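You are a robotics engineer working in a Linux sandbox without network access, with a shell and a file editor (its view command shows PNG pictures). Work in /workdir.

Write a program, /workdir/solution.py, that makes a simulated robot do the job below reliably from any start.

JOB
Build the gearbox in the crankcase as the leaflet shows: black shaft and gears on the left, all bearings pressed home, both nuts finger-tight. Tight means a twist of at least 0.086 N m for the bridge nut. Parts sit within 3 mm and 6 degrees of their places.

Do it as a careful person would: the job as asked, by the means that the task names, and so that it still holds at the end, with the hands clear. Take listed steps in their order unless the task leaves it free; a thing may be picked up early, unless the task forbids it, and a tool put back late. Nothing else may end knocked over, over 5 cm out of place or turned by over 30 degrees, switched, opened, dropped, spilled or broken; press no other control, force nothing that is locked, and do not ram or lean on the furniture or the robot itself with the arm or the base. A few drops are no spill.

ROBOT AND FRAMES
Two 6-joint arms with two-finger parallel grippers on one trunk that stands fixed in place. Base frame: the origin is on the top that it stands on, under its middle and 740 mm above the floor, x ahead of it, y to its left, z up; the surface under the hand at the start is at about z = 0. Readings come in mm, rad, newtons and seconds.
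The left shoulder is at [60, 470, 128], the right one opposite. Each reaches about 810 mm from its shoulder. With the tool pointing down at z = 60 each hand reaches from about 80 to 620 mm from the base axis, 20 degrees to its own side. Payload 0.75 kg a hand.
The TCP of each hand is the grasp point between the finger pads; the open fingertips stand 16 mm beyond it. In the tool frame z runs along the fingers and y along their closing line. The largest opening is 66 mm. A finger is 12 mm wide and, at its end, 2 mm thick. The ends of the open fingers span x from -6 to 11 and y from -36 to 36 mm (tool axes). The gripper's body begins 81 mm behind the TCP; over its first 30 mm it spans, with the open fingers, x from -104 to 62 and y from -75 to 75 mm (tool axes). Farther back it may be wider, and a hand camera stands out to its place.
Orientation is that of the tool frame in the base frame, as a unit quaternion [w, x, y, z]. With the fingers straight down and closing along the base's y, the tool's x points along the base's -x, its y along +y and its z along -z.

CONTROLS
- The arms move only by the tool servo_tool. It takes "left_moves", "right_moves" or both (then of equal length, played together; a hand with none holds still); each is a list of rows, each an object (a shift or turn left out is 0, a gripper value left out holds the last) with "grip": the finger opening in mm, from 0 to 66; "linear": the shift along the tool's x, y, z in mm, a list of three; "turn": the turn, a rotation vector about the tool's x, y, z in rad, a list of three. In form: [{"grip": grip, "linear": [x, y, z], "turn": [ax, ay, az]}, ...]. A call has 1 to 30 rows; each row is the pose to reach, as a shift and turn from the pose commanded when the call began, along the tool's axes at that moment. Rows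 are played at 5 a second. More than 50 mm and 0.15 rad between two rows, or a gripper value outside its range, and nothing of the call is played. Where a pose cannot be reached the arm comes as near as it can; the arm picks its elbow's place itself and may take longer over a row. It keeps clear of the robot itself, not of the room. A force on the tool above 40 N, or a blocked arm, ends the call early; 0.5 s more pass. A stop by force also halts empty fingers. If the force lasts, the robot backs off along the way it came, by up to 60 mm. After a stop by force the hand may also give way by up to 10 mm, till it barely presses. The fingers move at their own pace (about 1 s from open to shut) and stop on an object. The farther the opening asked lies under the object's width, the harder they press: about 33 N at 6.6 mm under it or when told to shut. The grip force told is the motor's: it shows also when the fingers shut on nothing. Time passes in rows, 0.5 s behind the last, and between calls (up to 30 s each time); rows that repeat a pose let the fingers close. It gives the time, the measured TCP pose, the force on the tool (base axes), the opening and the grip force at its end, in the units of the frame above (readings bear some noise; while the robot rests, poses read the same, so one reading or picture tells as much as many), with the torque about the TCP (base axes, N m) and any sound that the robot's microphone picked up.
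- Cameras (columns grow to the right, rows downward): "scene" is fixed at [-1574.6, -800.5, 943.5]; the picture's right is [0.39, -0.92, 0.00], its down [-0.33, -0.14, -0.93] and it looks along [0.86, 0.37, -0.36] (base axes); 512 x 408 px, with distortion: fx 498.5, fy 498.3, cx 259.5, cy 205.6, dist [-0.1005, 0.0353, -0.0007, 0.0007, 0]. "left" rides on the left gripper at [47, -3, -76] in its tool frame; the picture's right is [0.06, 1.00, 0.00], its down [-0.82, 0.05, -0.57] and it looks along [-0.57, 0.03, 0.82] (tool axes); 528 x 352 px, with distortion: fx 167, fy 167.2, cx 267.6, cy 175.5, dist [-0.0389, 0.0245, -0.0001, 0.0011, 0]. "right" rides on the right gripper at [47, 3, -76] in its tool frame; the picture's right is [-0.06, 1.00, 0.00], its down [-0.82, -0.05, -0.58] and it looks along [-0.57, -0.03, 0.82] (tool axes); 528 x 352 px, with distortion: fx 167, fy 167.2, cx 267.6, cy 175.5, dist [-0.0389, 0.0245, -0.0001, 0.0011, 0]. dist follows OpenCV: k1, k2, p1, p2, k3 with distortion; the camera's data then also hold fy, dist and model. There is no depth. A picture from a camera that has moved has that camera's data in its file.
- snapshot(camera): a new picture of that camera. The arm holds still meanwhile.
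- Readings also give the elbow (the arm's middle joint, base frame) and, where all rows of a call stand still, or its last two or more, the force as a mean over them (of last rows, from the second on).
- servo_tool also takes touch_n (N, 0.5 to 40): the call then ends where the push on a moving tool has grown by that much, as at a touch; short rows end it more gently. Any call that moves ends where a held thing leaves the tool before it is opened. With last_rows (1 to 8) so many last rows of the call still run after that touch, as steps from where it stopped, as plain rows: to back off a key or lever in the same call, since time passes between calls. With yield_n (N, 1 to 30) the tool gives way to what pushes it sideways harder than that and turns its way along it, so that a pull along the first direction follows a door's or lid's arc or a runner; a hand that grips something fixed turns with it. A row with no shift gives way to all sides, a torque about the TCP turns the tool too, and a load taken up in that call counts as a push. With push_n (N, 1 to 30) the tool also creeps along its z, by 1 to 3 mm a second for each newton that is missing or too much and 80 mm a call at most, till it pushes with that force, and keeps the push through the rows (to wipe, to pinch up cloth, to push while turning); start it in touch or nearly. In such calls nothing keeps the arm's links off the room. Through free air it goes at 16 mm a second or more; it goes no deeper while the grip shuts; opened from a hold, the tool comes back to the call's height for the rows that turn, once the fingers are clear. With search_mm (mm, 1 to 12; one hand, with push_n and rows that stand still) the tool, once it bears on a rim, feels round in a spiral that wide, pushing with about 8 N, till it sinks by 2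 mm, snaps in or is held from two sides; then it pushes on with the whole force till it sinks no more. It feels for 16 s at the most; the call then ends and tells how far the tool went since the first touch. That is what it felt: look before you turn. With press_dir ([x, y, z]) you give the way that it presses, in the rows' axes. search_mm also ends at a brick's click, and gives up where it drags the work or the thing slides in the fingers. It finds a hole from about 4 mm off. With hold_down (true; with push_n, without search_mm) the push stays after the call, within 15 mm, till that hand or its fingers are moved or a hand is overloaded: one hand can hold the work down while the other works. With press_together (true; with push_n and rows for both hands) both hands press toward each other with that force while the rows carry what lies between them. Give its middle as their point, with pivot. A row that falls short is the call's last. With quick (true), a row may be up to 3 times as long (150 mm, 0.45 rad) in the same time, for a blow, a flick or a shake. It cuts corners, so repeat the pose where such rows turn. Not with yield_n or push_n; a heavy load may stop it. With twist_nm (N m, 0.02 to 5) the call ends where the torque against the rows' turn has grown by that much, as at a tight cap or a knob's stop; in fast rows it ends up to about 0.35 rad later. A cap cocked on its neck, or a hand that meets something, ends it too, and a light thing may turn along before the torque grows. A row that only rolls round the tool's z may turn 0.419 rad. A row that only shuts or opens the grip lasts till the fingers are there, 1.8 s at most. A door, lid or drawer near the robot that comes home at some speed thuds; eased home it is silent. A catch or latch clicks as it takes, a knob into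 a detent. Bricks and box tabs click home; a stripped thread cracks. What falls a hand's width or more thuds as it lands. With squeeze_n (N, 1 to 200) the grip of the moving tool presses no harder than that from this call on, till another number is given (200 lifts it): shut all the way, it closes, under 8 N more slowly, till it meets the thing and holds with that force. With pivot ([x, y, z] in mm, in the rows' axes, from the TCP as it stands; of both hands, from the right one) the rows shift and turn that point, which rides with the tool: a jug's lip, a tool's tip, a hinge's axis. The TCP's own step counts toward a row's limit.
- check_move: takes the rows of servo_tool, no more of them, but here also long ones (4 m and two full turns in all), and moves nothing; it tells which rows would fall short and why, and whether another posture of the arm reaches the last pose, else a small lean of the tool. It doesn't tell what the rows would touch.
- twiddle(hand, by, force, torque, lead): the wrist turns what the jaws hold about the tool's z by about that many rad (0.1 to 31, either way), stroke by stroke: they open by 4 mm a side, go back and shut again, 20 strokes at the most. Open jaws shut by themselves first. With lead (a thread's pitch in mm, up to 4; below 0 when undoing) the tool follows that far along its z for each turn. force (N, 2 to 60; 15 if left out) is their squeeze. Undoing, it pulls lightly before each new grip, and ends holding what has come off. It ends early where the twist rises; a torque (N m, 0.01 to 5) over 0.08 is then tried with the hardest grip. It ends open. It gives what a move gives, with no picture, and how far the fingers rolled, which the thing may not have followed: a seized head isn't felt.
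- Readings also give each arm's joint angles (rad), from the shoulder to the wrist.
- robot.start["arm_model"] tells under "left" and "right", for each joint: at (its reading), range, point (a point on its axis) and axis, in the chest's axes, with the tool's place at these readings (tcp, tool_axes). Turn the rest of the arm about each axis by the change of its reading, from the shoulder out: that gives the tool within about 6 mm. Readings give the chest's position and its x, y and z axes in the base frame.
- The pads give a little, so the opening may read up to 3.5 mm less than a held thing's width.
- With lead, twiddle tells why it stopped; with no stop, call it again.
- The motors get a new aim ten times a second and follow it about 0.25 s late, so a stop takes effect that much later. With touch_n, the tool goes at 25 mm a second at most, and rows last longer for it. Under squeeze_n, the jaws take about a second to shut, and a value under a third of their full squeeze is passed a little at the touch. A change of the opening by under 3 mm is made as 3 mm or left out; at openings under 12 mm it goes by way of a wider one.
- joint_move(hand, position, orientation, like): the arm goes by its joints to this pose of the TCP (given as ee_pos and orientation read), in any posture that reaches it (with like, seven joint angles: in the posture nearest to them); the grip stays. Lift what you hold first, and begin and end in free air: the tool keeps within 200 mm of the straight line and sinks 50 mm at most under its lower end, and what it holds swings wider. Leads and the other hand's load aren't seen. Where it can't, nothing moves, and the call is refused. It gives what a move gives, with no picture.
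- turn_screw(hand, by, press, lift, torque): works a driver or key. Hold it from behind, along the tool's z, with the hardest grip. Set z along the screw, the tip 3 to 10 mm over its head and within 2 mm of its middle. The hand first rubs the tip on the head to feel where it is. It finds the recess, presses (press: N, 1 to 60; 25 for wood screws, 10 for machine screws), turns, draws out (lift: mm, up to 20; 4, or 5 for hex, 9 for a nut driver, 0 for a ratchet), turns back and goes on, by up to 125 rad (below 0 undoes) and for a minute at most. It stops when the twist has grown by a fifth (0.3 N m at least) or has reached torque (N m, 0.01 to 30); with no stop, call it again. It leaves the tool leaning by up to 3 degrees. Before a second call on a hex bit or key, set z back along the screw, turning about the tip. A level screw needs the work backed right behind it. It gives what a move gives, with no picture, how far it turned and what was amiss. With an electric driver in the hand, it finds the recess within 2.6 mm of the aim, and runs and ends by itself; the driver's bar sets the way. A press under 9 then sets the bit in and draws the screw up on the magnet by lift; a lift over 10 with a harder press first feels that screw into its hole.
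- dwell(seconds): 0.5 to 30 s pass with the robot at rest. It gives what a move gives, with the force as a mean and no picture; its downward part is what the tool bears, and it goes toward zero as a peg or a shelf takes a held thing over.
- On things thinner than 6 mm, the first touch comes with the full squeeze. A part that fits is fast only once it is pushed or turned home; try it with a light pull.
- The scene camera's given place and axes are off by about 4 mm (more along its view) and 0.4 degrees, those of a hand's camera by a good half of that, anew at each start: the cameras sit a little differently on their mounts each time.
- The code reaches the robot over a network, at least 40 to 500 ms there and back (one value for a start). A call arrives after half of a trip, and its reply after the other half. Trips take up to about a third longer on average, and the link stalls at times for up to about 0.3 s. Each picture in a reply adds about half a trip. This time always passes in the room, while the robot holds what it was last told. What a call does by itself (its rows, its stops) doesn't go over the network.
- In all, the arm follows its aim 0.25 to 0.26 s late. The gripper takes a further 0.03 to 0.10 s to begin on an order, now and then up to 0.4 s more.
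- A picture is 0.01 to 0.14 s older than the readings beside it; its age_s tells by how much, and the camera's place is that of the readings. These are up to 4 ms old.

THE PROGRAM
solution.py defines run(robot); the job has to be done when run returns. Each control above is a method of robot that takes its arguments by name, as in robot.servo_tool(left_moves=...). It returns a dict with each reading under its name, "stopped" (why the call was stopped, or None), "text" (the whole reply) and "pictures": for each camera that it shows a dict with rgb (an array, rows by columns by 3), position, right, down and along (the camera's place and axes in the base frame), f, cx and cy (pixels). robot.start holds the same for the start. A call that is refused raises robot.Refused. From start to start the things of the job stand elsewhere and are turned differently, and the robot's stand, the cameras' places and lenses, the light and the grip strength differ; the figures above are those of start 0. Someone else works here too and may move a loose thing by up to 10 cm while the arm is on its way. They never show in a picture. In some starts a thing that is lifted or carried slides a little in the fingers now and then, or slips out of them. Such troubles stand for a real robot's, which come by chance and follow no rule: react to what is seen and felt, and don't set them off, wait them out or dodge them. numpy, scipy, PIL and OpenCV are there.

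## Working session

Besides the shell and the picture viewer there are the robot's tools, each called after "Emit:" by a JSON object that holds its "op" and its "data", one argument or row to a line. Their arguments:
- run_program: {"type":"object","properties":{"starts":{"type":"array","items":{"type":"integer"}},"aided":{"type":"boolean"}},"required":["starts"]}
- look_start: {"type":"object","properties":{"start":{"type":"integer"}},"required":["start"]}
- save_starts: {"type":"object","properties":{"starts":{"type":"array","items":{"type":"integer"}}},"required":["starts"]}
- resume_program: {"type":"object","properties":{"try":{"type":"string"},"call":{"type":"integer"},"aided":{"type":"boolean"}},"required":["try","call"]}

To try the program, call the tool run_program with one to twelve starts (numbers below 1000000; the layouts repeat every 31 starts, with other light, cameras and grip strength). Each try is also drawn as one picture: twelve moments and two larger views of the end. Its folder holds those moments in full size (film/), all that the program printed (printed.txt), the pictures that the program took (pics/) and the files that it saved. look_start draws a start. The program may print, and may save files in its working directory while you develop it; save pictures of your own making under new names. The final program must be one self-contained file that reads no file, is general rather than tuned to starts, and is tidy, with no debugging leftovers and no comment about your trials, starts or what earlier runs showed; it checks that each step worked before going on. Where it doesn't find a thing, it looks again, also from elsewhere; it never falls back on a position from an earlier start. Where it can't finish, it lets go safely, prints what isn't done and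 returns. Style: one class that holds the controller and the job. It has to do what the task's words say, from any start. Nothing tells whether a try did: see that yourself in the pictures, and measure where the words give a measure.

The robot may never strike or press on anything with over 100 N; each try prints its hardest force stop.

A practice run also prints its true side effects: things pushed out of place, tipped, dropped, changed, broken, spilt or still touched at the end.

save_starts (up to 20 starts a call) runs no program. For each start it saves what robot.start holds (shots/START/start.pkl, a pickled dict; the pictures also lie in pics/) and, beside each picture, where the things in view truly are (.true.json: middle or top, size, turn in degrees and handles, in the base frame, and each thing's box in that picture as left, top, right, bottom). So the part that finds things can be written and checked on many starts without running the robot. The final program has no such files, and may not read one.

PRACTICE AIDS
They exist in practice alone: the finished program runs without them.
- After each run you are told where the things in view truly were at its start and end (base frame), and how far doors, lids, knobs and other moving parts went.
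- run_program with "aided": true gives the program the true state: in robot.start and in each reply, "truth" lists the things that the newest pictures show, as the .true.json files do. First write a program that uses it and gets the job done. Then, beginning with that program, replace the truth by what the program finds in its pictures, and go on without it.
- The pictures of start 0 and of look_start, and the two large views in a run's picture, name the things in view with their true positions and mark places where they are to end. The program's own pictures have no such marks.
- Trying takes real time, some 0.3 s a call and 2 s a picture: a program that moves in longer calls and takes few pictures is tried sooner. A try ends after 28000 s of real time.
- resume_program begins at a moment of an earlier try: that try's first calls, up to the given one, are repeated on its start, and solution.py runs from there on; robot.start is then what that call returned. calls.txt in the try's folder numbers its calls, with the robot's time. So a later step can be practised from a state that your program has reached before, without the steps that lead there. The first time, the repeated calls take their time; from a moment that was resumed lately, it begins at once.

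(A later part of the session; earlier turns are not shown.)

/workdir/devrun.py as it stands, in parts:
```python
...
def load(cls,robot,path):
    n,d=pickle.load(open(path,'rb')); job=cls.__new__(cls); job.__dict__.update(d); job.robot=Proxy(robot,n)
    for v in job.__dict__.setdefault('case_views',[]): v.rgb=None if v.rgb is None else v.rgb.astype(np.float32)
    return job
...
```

View /workdir/v/a.png

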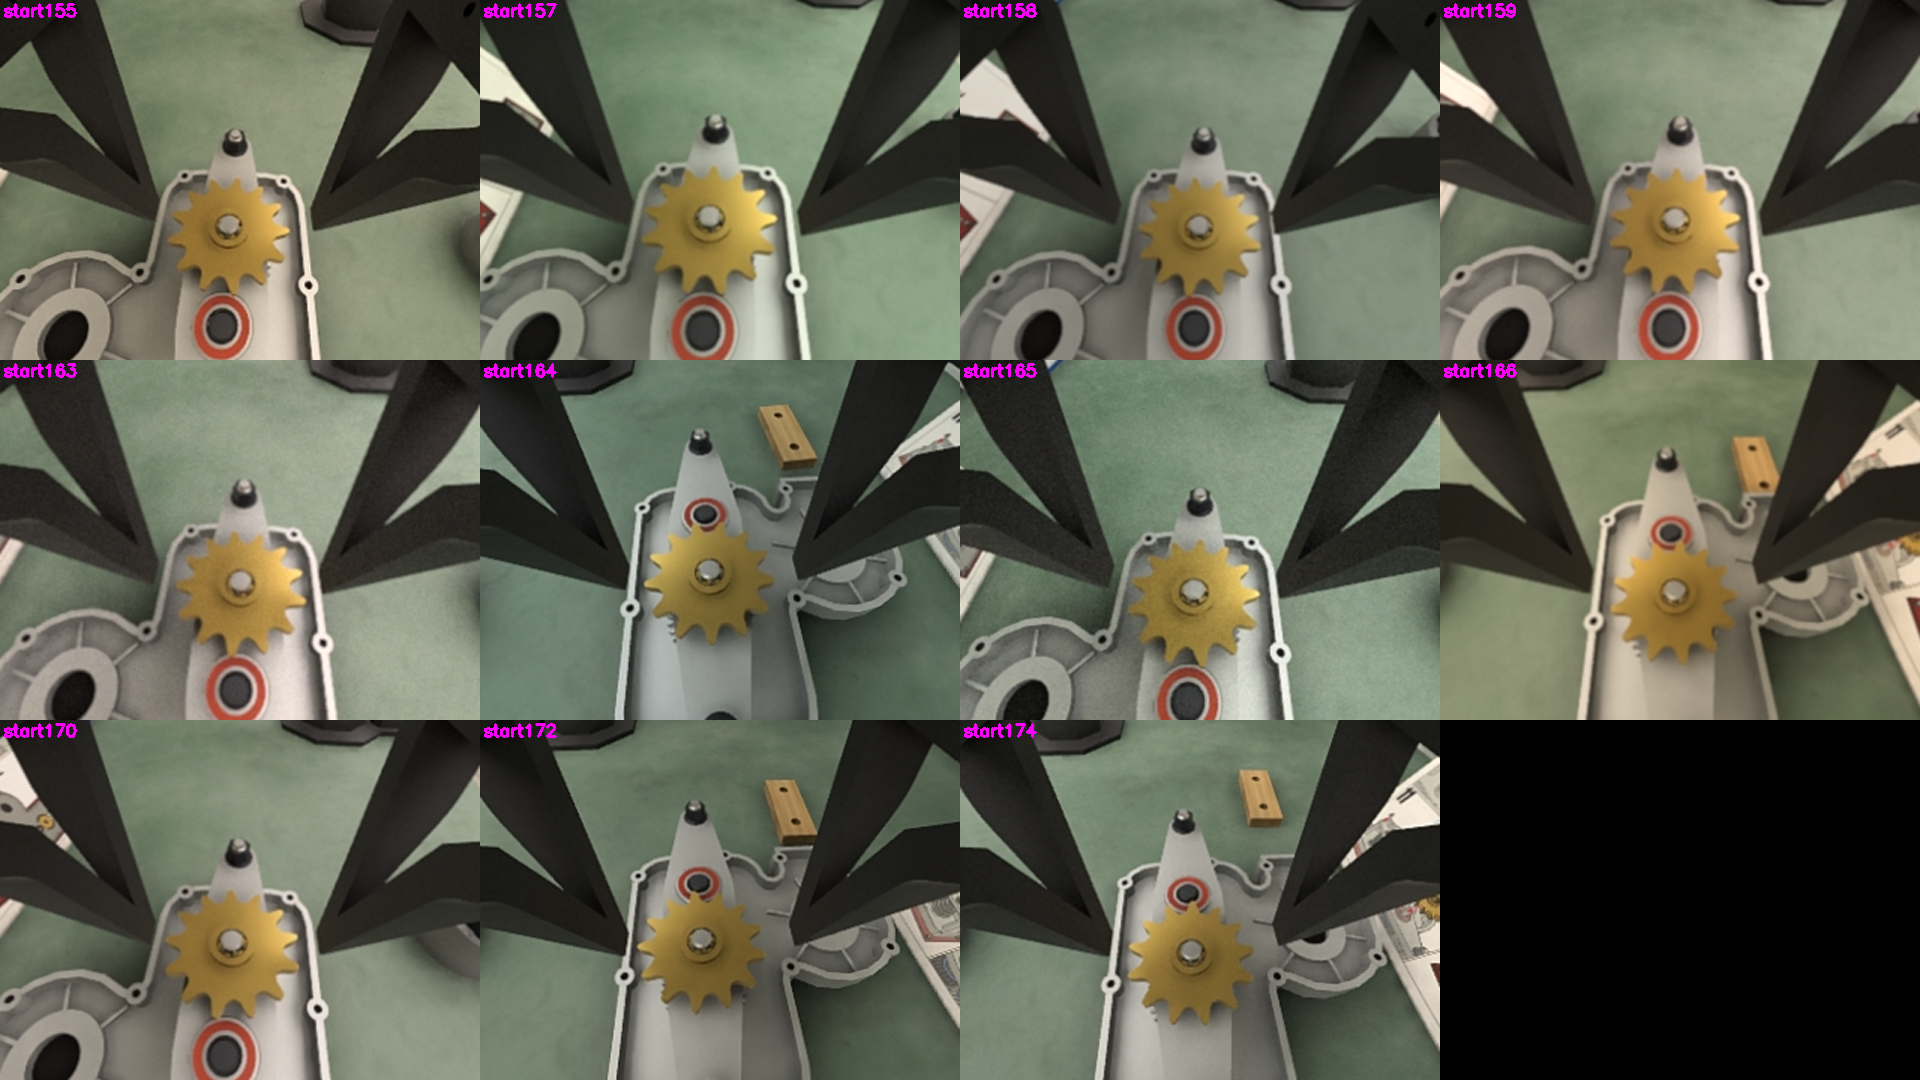

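View /workdir/v/b.png

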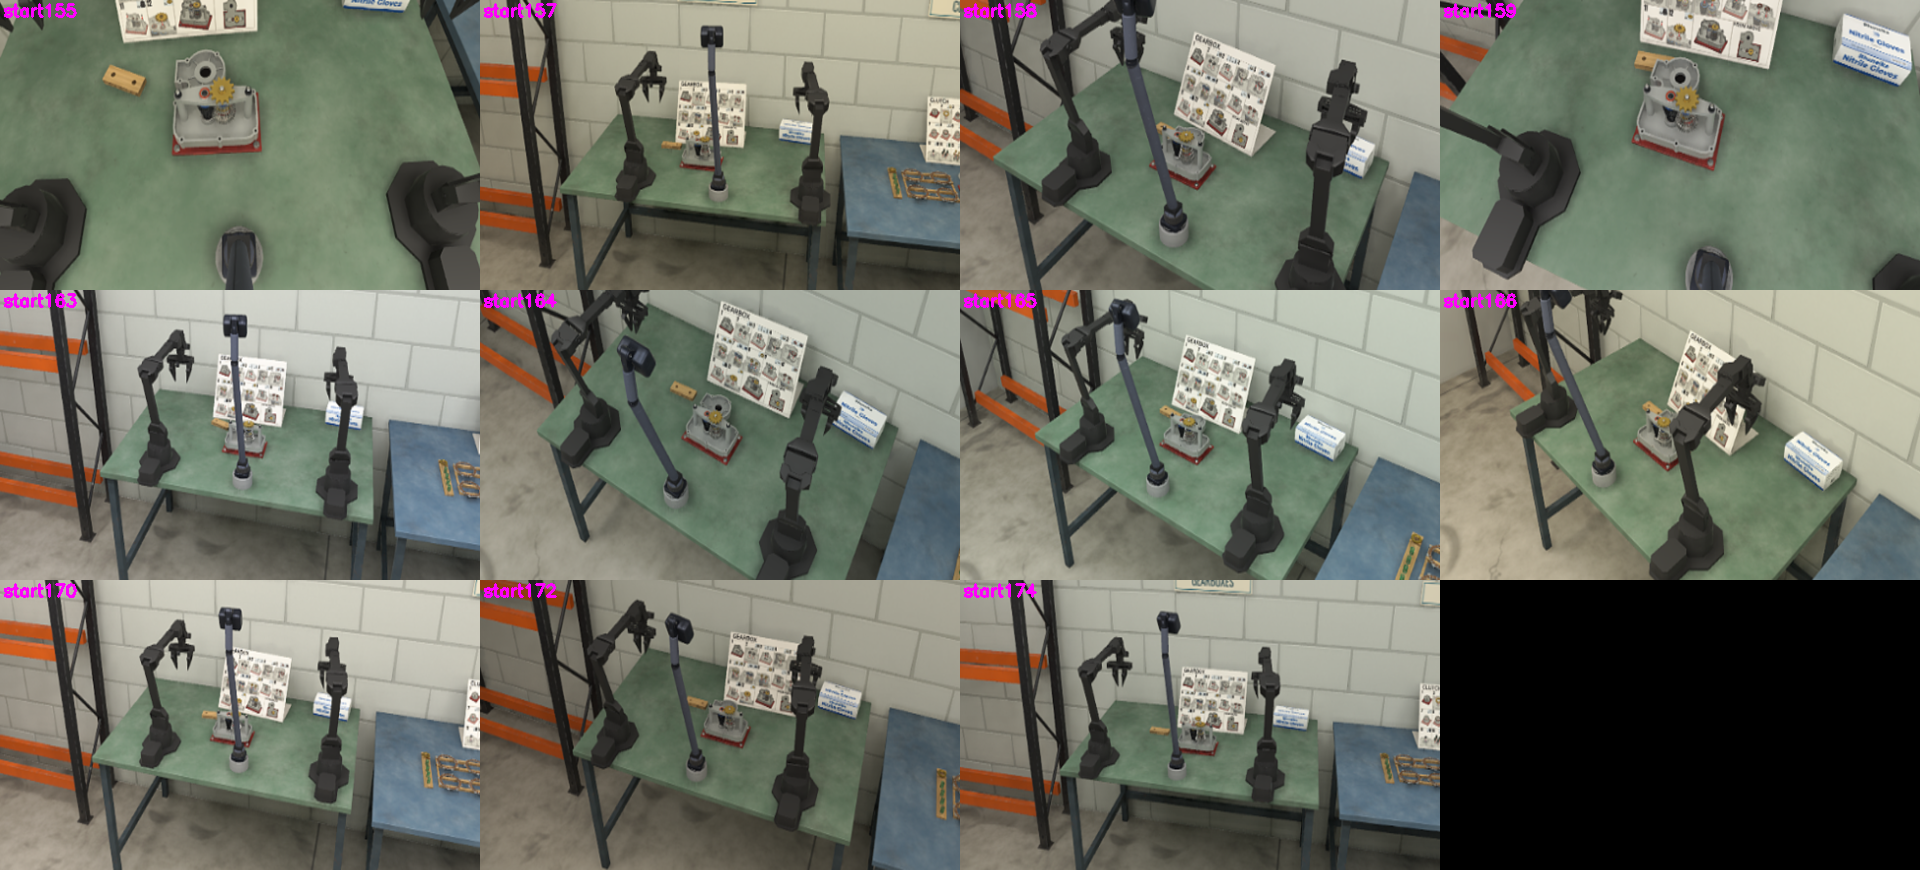

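View /workdir/runs/068_start170/film.png

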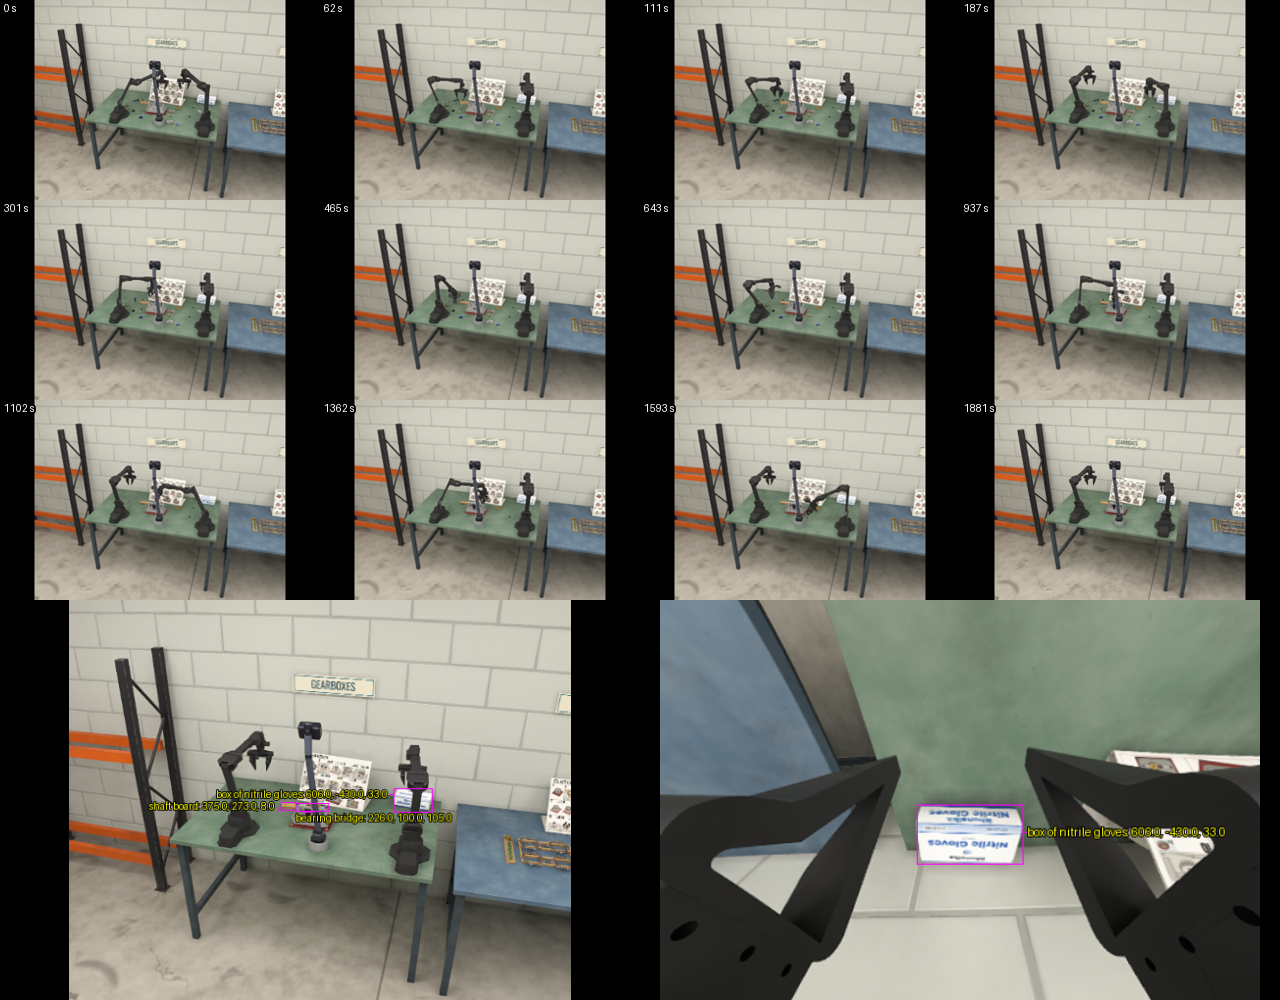

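```bash
cd /workdir; cat pm.py; echo ----; cat near.py; echo ----; ls runs/068_start170/film; ls runs/068_start170/pics | wc -l; for d in runs/068_start*; do echo $d $(grep -c twiddle $d/calls.txt) $(cmp $d/solution.py solution.py && echo samefile); done; grep -n twiddle runs/068_start170/calls.txt | cut -c1-300; tail -5 runs/068_start170/calls.txt | cut -c1-300
```

```text
"""pm.py RUN lo hi [cols] [scale] : montage of the program's own pictures"""
import sys,glob,os,re,cv2,numpy as np
a=sys.argv; run,lo,hi=a[1],int(a[2]),int(a[3]); cols=int(a[4]) if len(a)>4 else 4; sc=float(a[5]) if len(a)>5 else .72; every=int(a[6]) if len(a)>6 else 1
T={int(l.split()[0]):float(l.split()[1]) for l in open(f'runs/{run}/calls.txt')}
fs=sorted((int(os.path.basename(f).split('_')[0]),f) for f in glob.glob(f'runs/{run}/pics/*.png'))
fs=[(n,f) for n,f in fs if lo<=n<=hi][::every]; ims=[]
for n,f in fs:
    im=cv2.imread(f)[::-1,::-1]; im=np.ascontiguousarray(cv2.resize(im,(int(528*sc),int(352*sc)),interpolation=cv2.INTER_AREA if sc<1 else cv2.INTER_CUBIC))
    cv2.putText(im,'%d %s t%.0f'%(n,os.path.basename(f).split('_')[1][0],T.get(n-1,0)),(3,16),0,.55,(255,0,255),2); ims.append(im)
ims+=[np.zeros_like(ims[0])]*(-len(ims)%cols)
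cv2.imwrite('v/a.png',np.vstack([np.hstack(ims[i:i+cols]) for i in range(0,len(ims),cols)])); print([n for n,f in fs])
----
"""near.py RUN x y z lo hi n : crops of the program's pictures that show a point best"""
import sys,glob,os,json,cv2,numpy as np
a=sys.argv; run=a[1]; P=np.array(a[2:5],float); lo,hi,N=map(int,a[5:8]); half=int(a[8]) if len(a)>8 else 90; L=[]
for f in glob.glob(f'runs/{run}/pics/*.json'):
    n=int(os.path.basename(f).split('_')[0]); d=json.load(open(f))
    if not lo<=n<=hi or 'scene' in f: continue
    v=P-d['position']; c=np.array([v@d['right'],v@d['down'],v@d['along']])
    if c[2]<20: continue
    u=c[:2]/c[2]*d['f']+(d['cx'],d['cy'])
    if 40<u[0]<490 and 30<u[1]<320 and not (u[1]>190 and abs(u[0]-264)>40): L.append((np.linalg.norm(v),n,f,u))
L=sorted(sorted(L)[:N*2][::2],key=lambda e:e[1]); ims=[]; S=180/half
for dist,n,f,u in L:
    im=cv2.warpAffine(cv2.imread(f[:-5]+'.png'),np.float32([[S,0,(half-u[0])*S],[0,S,(half-u[1])*S]]),(360,360),flags=cv2.INTER_CUBIC)
    im=np.ascontiguousarray(im[::-1,::-1]); cv2.putText(im,'%d %s d%.0f'%(n,os.path.basename(f).split('_')[1][0],dist),(3,16),0,.55,(255,0,255),2); ims.append(im)
ims+=[np.zeros_like(ims[0])]*(-len(ims)%4)
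cv2.imwrite(a[9] if len(a)>9 else 'v/a.png',np.vstack([np.hstack(ims[i:i+4]) for i in range(0,len(ims),4)]))
----
00_0s.png
01_62s.png
02_111s.png
03_187s.png
04_301s.png
05_465s.png
06_643s.png
07_937s.png
08_1102s.png
09_1362s.png
10_1593s.png
11_1881s.png
386
runs/068_start155 0 samefile
runs/068_start157 0 samefile
runs/068_start158 0 samefile
runs/068_start159 0 samefile
runs/068_start163 0 samefile
runs/068_start164 0 samefile
runs/068_start165 0 samefile
runs/068_start166 0 samefile
runs/068_start170 0 samefile
runs/068_start172 0 samefile
runs/068_start174 0 samefile
961 1873.2 s servo_tool
962 1874.5 s servo_tool
963 1874.8 s snapshot
964 1879.2 s servo_tool
965 1881.0 s servo_tool
```

```bash
cd /workdir; grep -n -i -E "open\(|imwrite|imread|pickle|np\.load|np\.save|truth|start [0-9]|trial|debug|todo|earlier run|layout|^class |^def |^import |^from |print\(" solution.py; echo; grep -n -A42 "def tighten" solution.py | head -120
```

```text
7:from itertools import islice, product
8:from types import SimpleNamespace as Record
10:import cv2
11:import numpy as np
12:from scipy import ndimage
13:from scipy.spatial import ConvexHull
14:from scipy.spatial.transform import Rotation
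96:def unit(vector):
100:def turn(vector):
104:def turn_vector(matrix):
108:def pose(position=(0, 0, 0), axes=np.eye(3)):
114:def square(axes):
119:def invert(frame):
123:def carry(frame, points):
127:def shifted(frame, shift):
131:def nudged(frame, twist):
136:def difference(goal, frame):
140:def tool_pose(position, yaw, lean=0.0):
145:def wrap(angle, period=2 * np.pi):
149:def circle(count):
154:def grid(centre, half, step):
159:def chain(arm, angles):
170:def twists(axes, points, at):
174:def solve_chain(arm, goal, angles):
187:def mounting(arm):
193:def true_tool(arm, angles):
197:def true_mount(arm):
201:def true_camera(arm, angles):
214:def joint_angles(arm, goal, stretch=0.0):
231:def rows_between(arm, start, goal, stride):
240:def strain(arm, angles):
246:def heading(frame):
250:def tilt_of(frame):
254:def lies(frame):
258:def opening(site):
262:def loop(corners, step):
271:def bridge_face():
278:def sprocket_face():
283:def kind_of(profile, width, depth, count=1, length=0.0, bands=None, rings=(), tint=ANY_TINT, bore=0.0, face=None,
295:def bearing(radius, height, depth, seal, axis, inner, outer):
300:def gear(radius, body, paint, axis, inner, outer):
331:def step_of(name, y, top, mouth, over=0.0, floor=None, depth=None, release=.5, slack=LAG, mesh=-9.0, stuck=5.0,
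345:def leaflet_steps():
365:def thing_of(name, frame, floor=None, rise=HOVER, slant=False, vague=False):
372:def solid(frame, radius, height, length=0.0, width=0.0):
377:def sections(kind):
382:def solids_of(kind, frame):
386:def case_solids(case):
399:def posts_of(case):
404:def gaps_from(points, solids):
413:def gaps_to(points, solids):
418:def clearance(balls, solids):
423:def middle(kind, frame):
427:def lowest(kind, frame):
434:def resting(kind, point, yaw=0.0, tilt=0.0):
440:def side_tilt(kind):
445:def reversible(kind):
449:def righted(kind, frame):
459:def bedded(kind, point, yaw, solids):
467:def stances(kind):
479:def fingers(width):
485:def tip_height(tool, width):
489:def grip_pose(kind, frame, yaw, way, floor=None):
496:def grip_yaws(site):
504:def clears_collars(kind, way):
511:def offset_of(step, frame):
518:def toppled(thing):
523:def way_out(site, tool):
528:def carry_balls(frame, balls):
532:def hand_balls(width):
543:def balls_of(kind):
554:def arm_balls(arm, angles, hand):
559:def camera_of(picture):
563:def distort(lens, points):
572:def project(view, points):
578:def sample(view, image, points, outside=0.0):
583:def in_sight(view, points):
590:def unscreened(view, points):
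598:def rays_to(view, points):
602:def on_plane(camera, rays, frame):
609:def radii(half, step):
613:def correlate(image, kernel):
617:def summit(before, here, after):
622:def peaks(score, points, floor, apart):
635:def channel(view, axis):
639:def log_colours(rgb):
644:def against_bench(rgb):
655:def likeness(colours, pattern, window):
664:def tinted(colours, tint):
668:def seen_from_above(view, points):
672:def rings_in(view, names, centre, half, step=1.4):
698:def merit(view, points):
705:def fuse(views, tint, points):
718:def cross_section(kind, frame, points):
726:def shapes_in(views, kind, tilt, points):
744:def brightening(pairs, points):
755:def streaks_in(image, kind, points):
767:def distinct(kind, shapes):
777:def edges(view, image, points, normals, span):
789:def ring_rays(view, ring, frame, span=1.75, count=32):
801:def robust(errors, scale):
805:def plane_slopes(camera, points, normals, up=Z):
812:def fit_ring(view, ring, frame, restraint, spans=(2.5, 1.5, 1.5)):
830:def meets(kind, eye, points):
840:def turned_outline(kind, eye):
857:def bore_outline(kind, eye):
866:def plate_outline(kind, eye):
873:def outline(view, kind, frame):
881:def shown_face(view, kind, frame):
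887:def colour_edges(view, points, normals, span, axes):
900:def outline_edges(view, kind, frame, span):
921:def fit_outline(views, kind, frame, restraint):
942:def restraint_of(frame, spread, pivot):
950:def best_fit(views, kind, frames, spread, pivot=None):
968:def measure(view, kind, frames, spread, pivot=None):
974:def agreement(views, kind, frame, spread):
981:def telling_image(view, kind):
992:def prominence(view, image, kind, frame, shifts):
1007:def strays_in(views, kind, point, half, solids, posts):
1031:def dark_dots(view, centre, half, floor=.78):
1046:def refine_camera(view, rays, points, spread):
1061:def match_bolt_holes(view, centre, half):
1085:def bolt_holes(case):
1089:def track_bolt_holes(view, case, reach):
1101:def clear_of(view, bodies):
1110:def clear_of_fingers(view):
1115:class Failure(Exception):
1123:class Gearbox:
2143:                print(f"Trouble: {failure}.")
2167:        print(f"Not fitted: {', '.join(step.name for step in steps)}." if steps else "The gearbox is built.")
2170:def run(robot):

2039:    def tighten(self, step, offset):
2040-        """Runs a nut down its stud, stroke by stroke, till it twice withstands the torque. Gives its new offset."""
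2041-        kind, way, stops = PARTS[step.name], self.fittings(step, [0])[0], 0
2042-        arm, top, goal = way.arm, np.clip(offset[2, 3], 0, 8), grip_pose(kind, step.frame, way.yaw, way)[0]
2043-        goal = goal @ pose(axes=turn(-Z * (STROKE / 2 + arm.sense * self.reach(arm, goal)[5])))
2044-        if not self.travel(arm, shifted(goal, Z * (top + 25)), grip=opening(step)):
2045-            raise Failure("the way to the nut is blocked")
2046-        self.sight_site(arm)
2047-        self.lower(arm, arm.fix @ goal, top + 14, top + 7, top + 2)
2048-        for _ in range(14):
2049-            start, seated = arm.command[5], top < .1
2050-            for _ in range(4):
2051-                if np.linalg.norm(self.lower(arm, arm.fix @ goal, top)) < 1.3:
2052-                    break
2053-            self.play(arm, [], grip=0, rest=3, squeeze_n=200 if seated else 20)
2054-            if arm.width < kind.width - 4:
2055-                break
2056-            stroke, pace, torque = (2.5, .1, TORQUE) if seated else (STROKE, .4, TORQUE / 2)
2057-            stopped = self.roll(arm, stroke, pace=pace, twist_nm=torque)
2058-            stops = stops + 1 if stopped and "torque" in stopped and seated else 0
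2059-            top = 0 if stopped else max(0, top - STROKE * PITCH / 2 / np.pi)
2060-            self.play(arm, [], grip=opening(step), rest=2)
2061-            if stops == 2:
2062-                break
2063-            self.roll(arm, (start - arm.command[5]) * arm.sense)
2064-        self.play(arm, [], grip=opening(step), rest=2)
2065-        self.withdraw(arm, 25)
2066-        if stops < 2:
2067-            raise Failure("the nut does not tighten")
2068-        return self.review(arm, step)
2069-
2070-    def set_in(self, step):
2071-        """Fetches the step's part, puts it in and lets go. Gives its offset."""
2072-        step.begun = False
2073-        way = self.fetch(step)
2074-        arm, step.begun, self.snapped = way.arm, True, False
2075-        self.insert(way, step)
2076-        self.forget(self.let_go(arm, 4 if step.floor else 7))
2077-        self.withdraw(arm, max(step.depth + 15, step.rise - PARTS[step.name].height))
2078-        return self.review(arm, step)
2079-
2080-    def trace(self, step):
2081-        """Finds out where the step's part has got to; gives its offset if that is its place or the way into it."""
```

```bash
cd /workdir; cat > chk.py <<'E'
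import glob,os,json,cv2,numpy as np
C={155:(276,50),157:(276,150),158:(276,150),159:(276,150),163:(276,50),164:(276,0),165:(276,50),166:(276,-50),170:(226,100),172:(276,-50),174:(276,-50)}
def views(run,P):
    L=[]
    for f in glob.glob(f'runs/{run}/pics/*.json'):
        if 'scene' in f: continue
        n=int(os.path.basename(f).split('_')[0]); d=json.load(open(f))
        v=P-d['position']; c=np.array([v@d['right'],v@d['down'],v@d['along']])
        if c[2]<20: continue
        u=c[:2]/c[2]*d['f']+(d['cx'],d['cy'])
        if 40<u[0]<490 and 30<u[1]<320 and not (u[1]>190 and abs(u[0]-264)>40): L.append((n,np.linalg.norm(v),f,u))
    return sorted(L)
def crop(f,u,half,size,label):
    S=size/2/half
    im=cv2.warpAffine(cv2.imread(f[:-5]+'.png'),np.float32([[S,0,(half-u[0])*S],[0,S,(half-u[1])*S]]),(size,size),flags=cv2.INTER_CUBIC)
    im=np.ascontiguousarray(im[::-1,::-1]); cv2.putText(im,label,(3,16),0,.55,(255,0,255),2); return im
ims=[]
for s,(x,y) in C.items():
    for k,dy in (('L',82),('R',-82)):
        L=[e for e in views(f'068_start{s}',np.array([x,y+dy,115.])) if e[1]<170]
        n,dist,f,u=L[-1]; ims.append(crop(f,u,45,260,f'{s} {k} #{n}'))
ims+=[np.zeros_like(ims[0])]*(-len(ims)%6)
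cv2.imwrite('v/a.png',np.vstack([np.hstack(ims[i:i+6]) for i in range(0,len(ims),6)]))
L=[e for e in views('068_start170',np.array([226,100,75.])) if e[1]<190 and 300<e[0]<860]
L=[L[int(i)] for i in np.linspace(0,len(L)-1,24)]
ims=[crop(f,u,70,300,f'#{n}') for n,dist,f,u in L]
cv2.imwrite('v/b.png',np.vstack([np.hstack(ims[i:i+6]) for i in range(0,len(ims),6)]))
E
python3 chk.py
```

```text
(no output)
```

View /workdir/v/a.png

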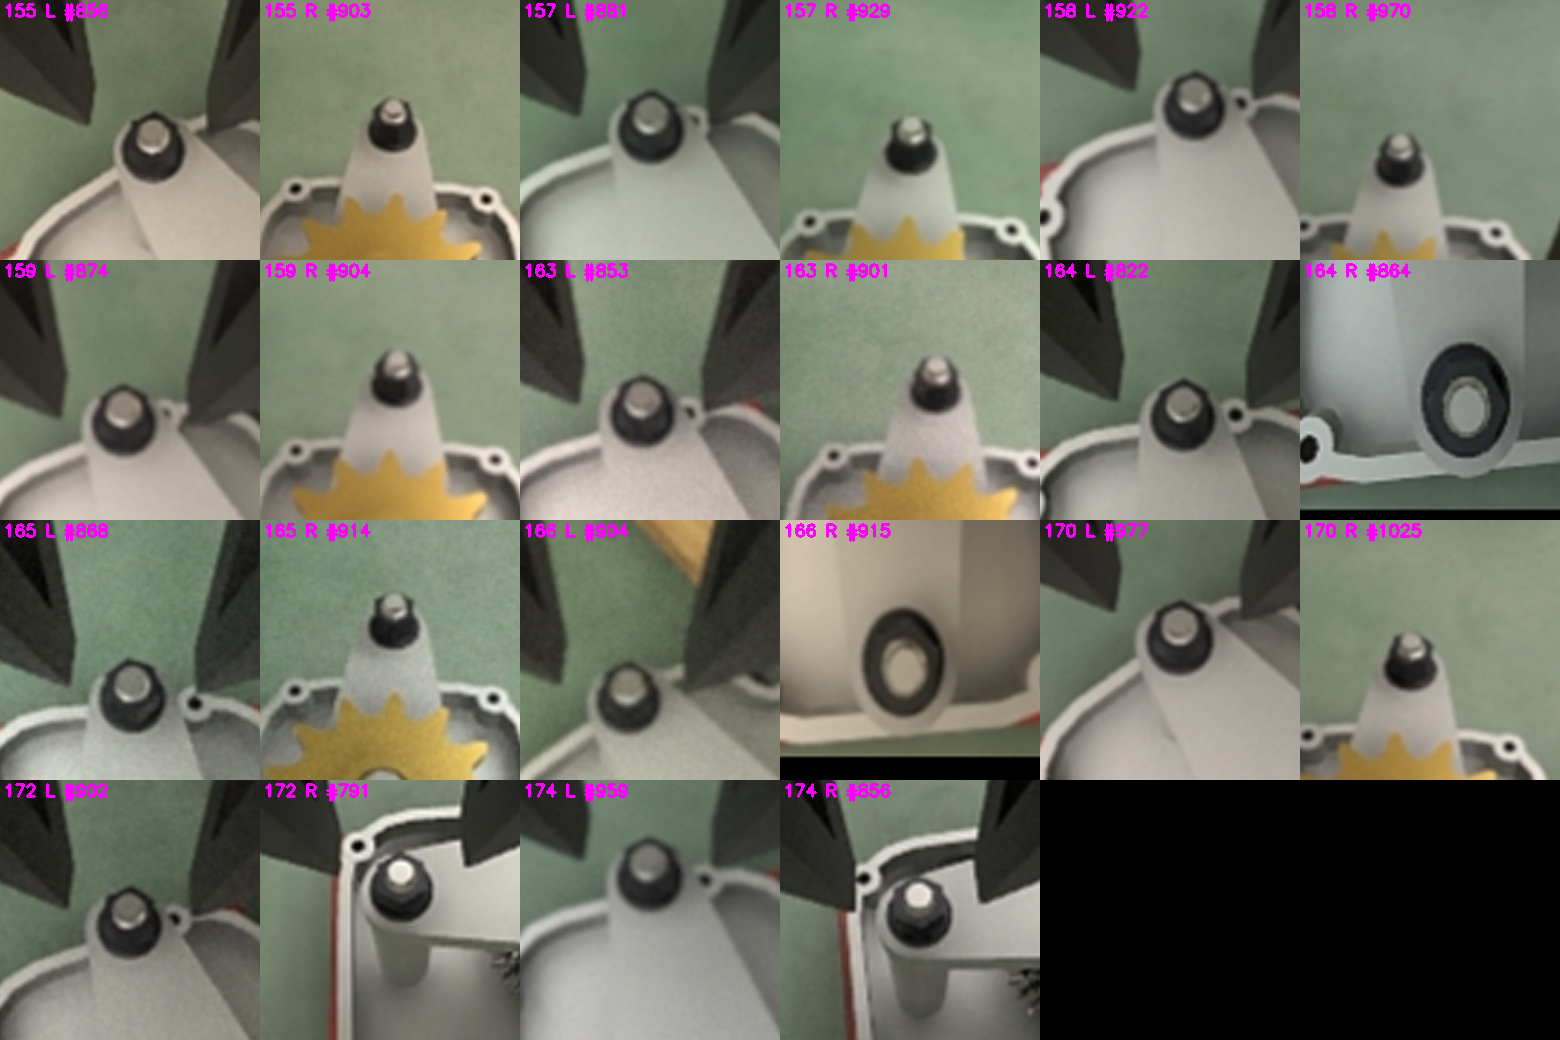

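View /workdir/v/b.png

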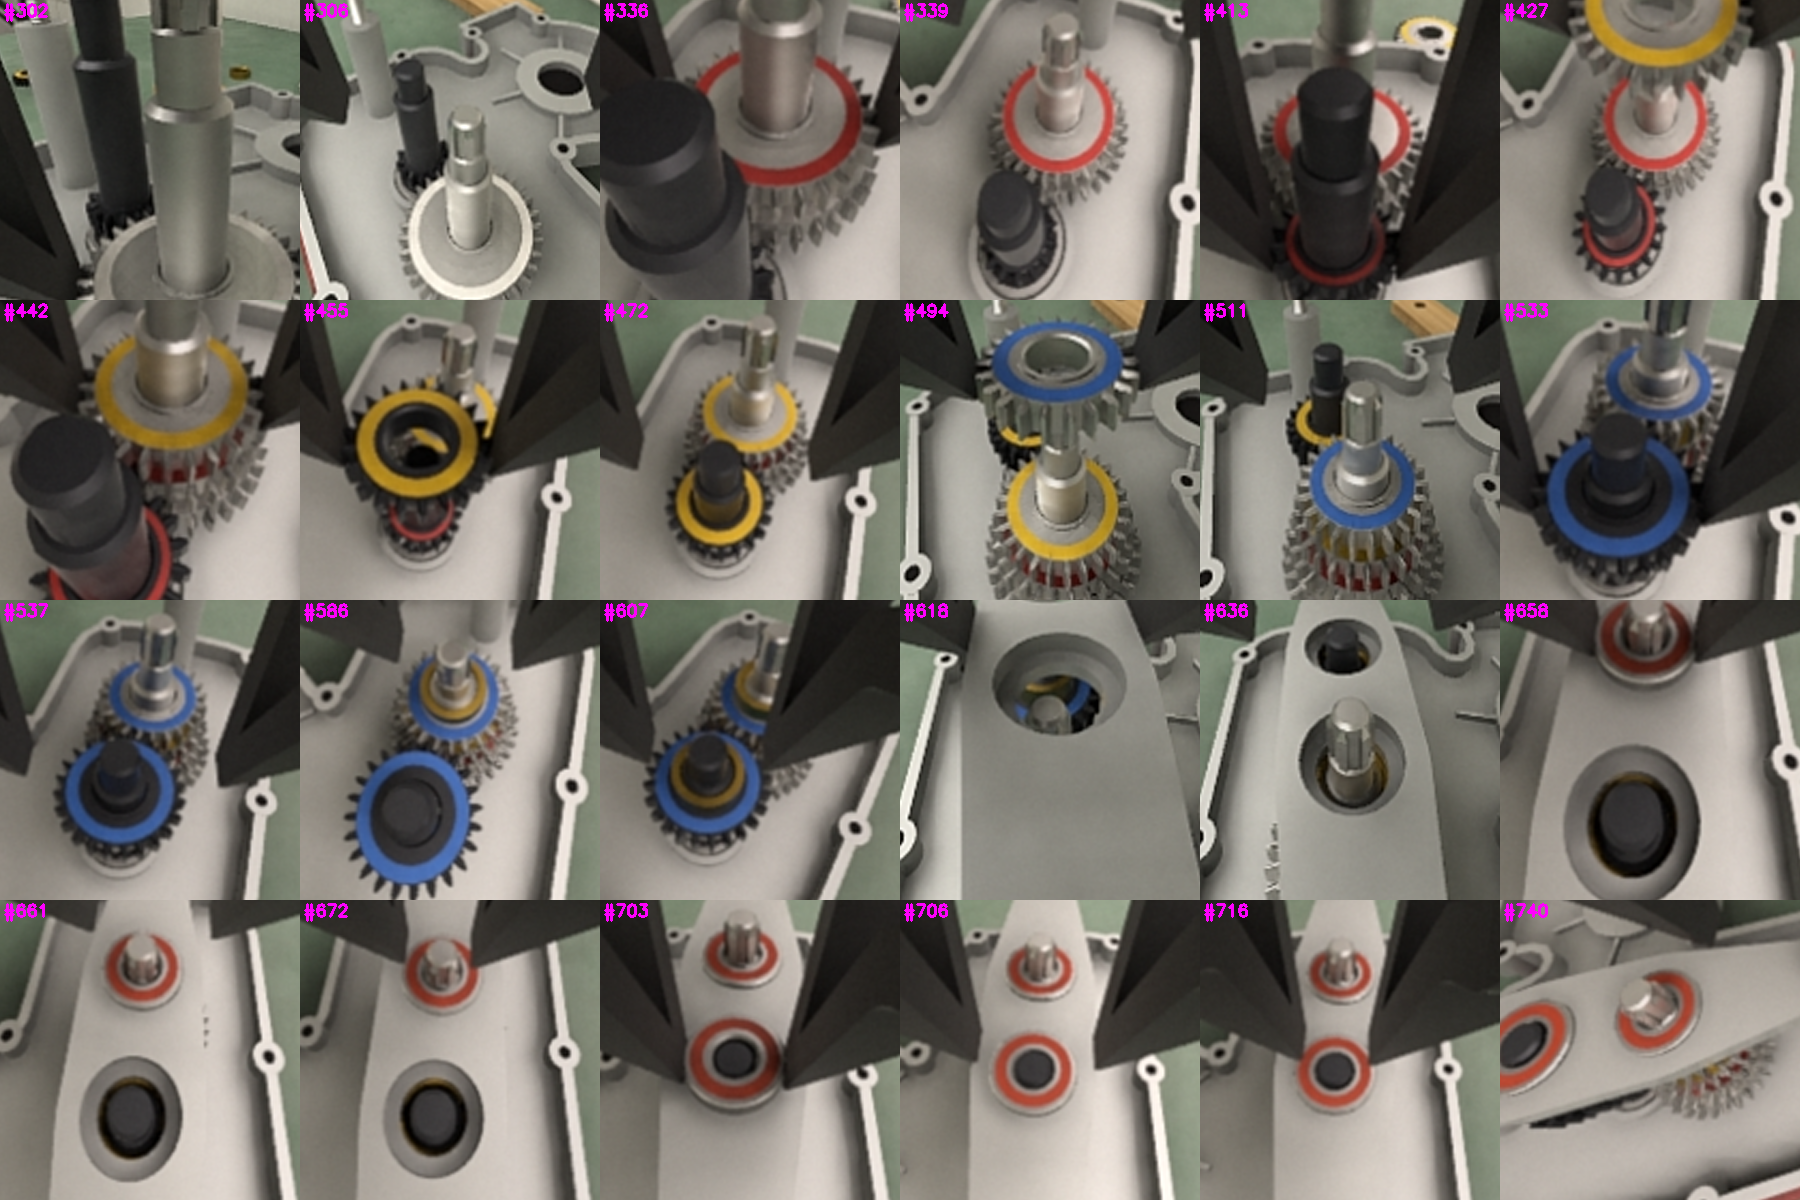

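```bash
cd /workdir; grep -H Trouble runs/06[78]_start*/printed.txt | sed 's#runs/##; s#/printed.txt##'; echo; cat runs/06[78]_start*/printed.txt | grep -c "is built"; grep -n -B4 -A1 "slipped in the fingers" solution.py | head -80; cmp solution.py final_v11.py && echo same
```

```text
067_start51:Trouble: the red black gear is not where it was.
067_start52:Trouble: the large bearing has stuck on its way in.
067_start52:Trouble: the large bearing could not be picked up.
067_start52:Trouble: the large bearing could not be picked up.
067_start52:Trouble: the large bearing could not be picked up.
067_start52:Trouble: the large bearing could not be picked up.
067_start52:Trouble: the large bearing is not where it was.
067_start52:Trouble: the large bearing does not go in.
067_start53:Trouble: the large bearing does not go in.
067_start53:Trouble: the small bearing is not where it was.
067_start54:Trouble: the large bearing does not go in.
067_start55:Trouble: the bridge slipped in the fingers.
067_start57:Trouble: the large bearing slipped in the fingers.
067_start57:Trouble: the output shaft slipped in the fingers.
067_start57:Trouble: the yellow silver gear slipped in the fingers.
067_start57:Trouble: the sprocket does not go in.
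067_start58:Trouble: the large bearing does not go in.
067_start59:Trouble: the yellow silver gear slipped in the fingers.
067_start60:Trouble: the red silver gear is not where it was.
067_start61:Trouble: the white gear does not go in.
067_start61:Trouble: the yellow black gear slipped in the fingers.
068_start155:Trouble: the large bearing has stuck on its way in.
068_start157:Trouble: the large bearing does not go in.
068_start163:Trouble: the red silver gear is not where it was.
068_start165:Trouble: the large bearing has stuck on its way in.
068_start170:Trouble: the red black gear could not be picked up.
068_start170:Trouble: the blue silver gear slipped in the fingers.
068_start170:Trouble: the spacer could not be picked up.
068_start170:Trouble: the nut could not be picked up.
068_start172:Trouble: the red silver gear is not where it was.
068_start172:Trouble: the sprocket slipped in the fingers.
068_start174:Trouble: the red silver gear is not where it was.

22
1178-                rows = [dict(row, grip=float(grip)) for row in rows]
1179-            stopped = self.call("servo_tool", **{arm.side + "_moves": rows}, **options)
1180-            arm.command = arm.angles.copy() if stopped else chunk[-1]
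1181-            if arm.load and arm.width < PARTS[arm.load.name].width - 5:
1182:                raise Failure(f"the {self.lose(arm).name} slipped in the fingers")
1183-            if stopped:
same
```

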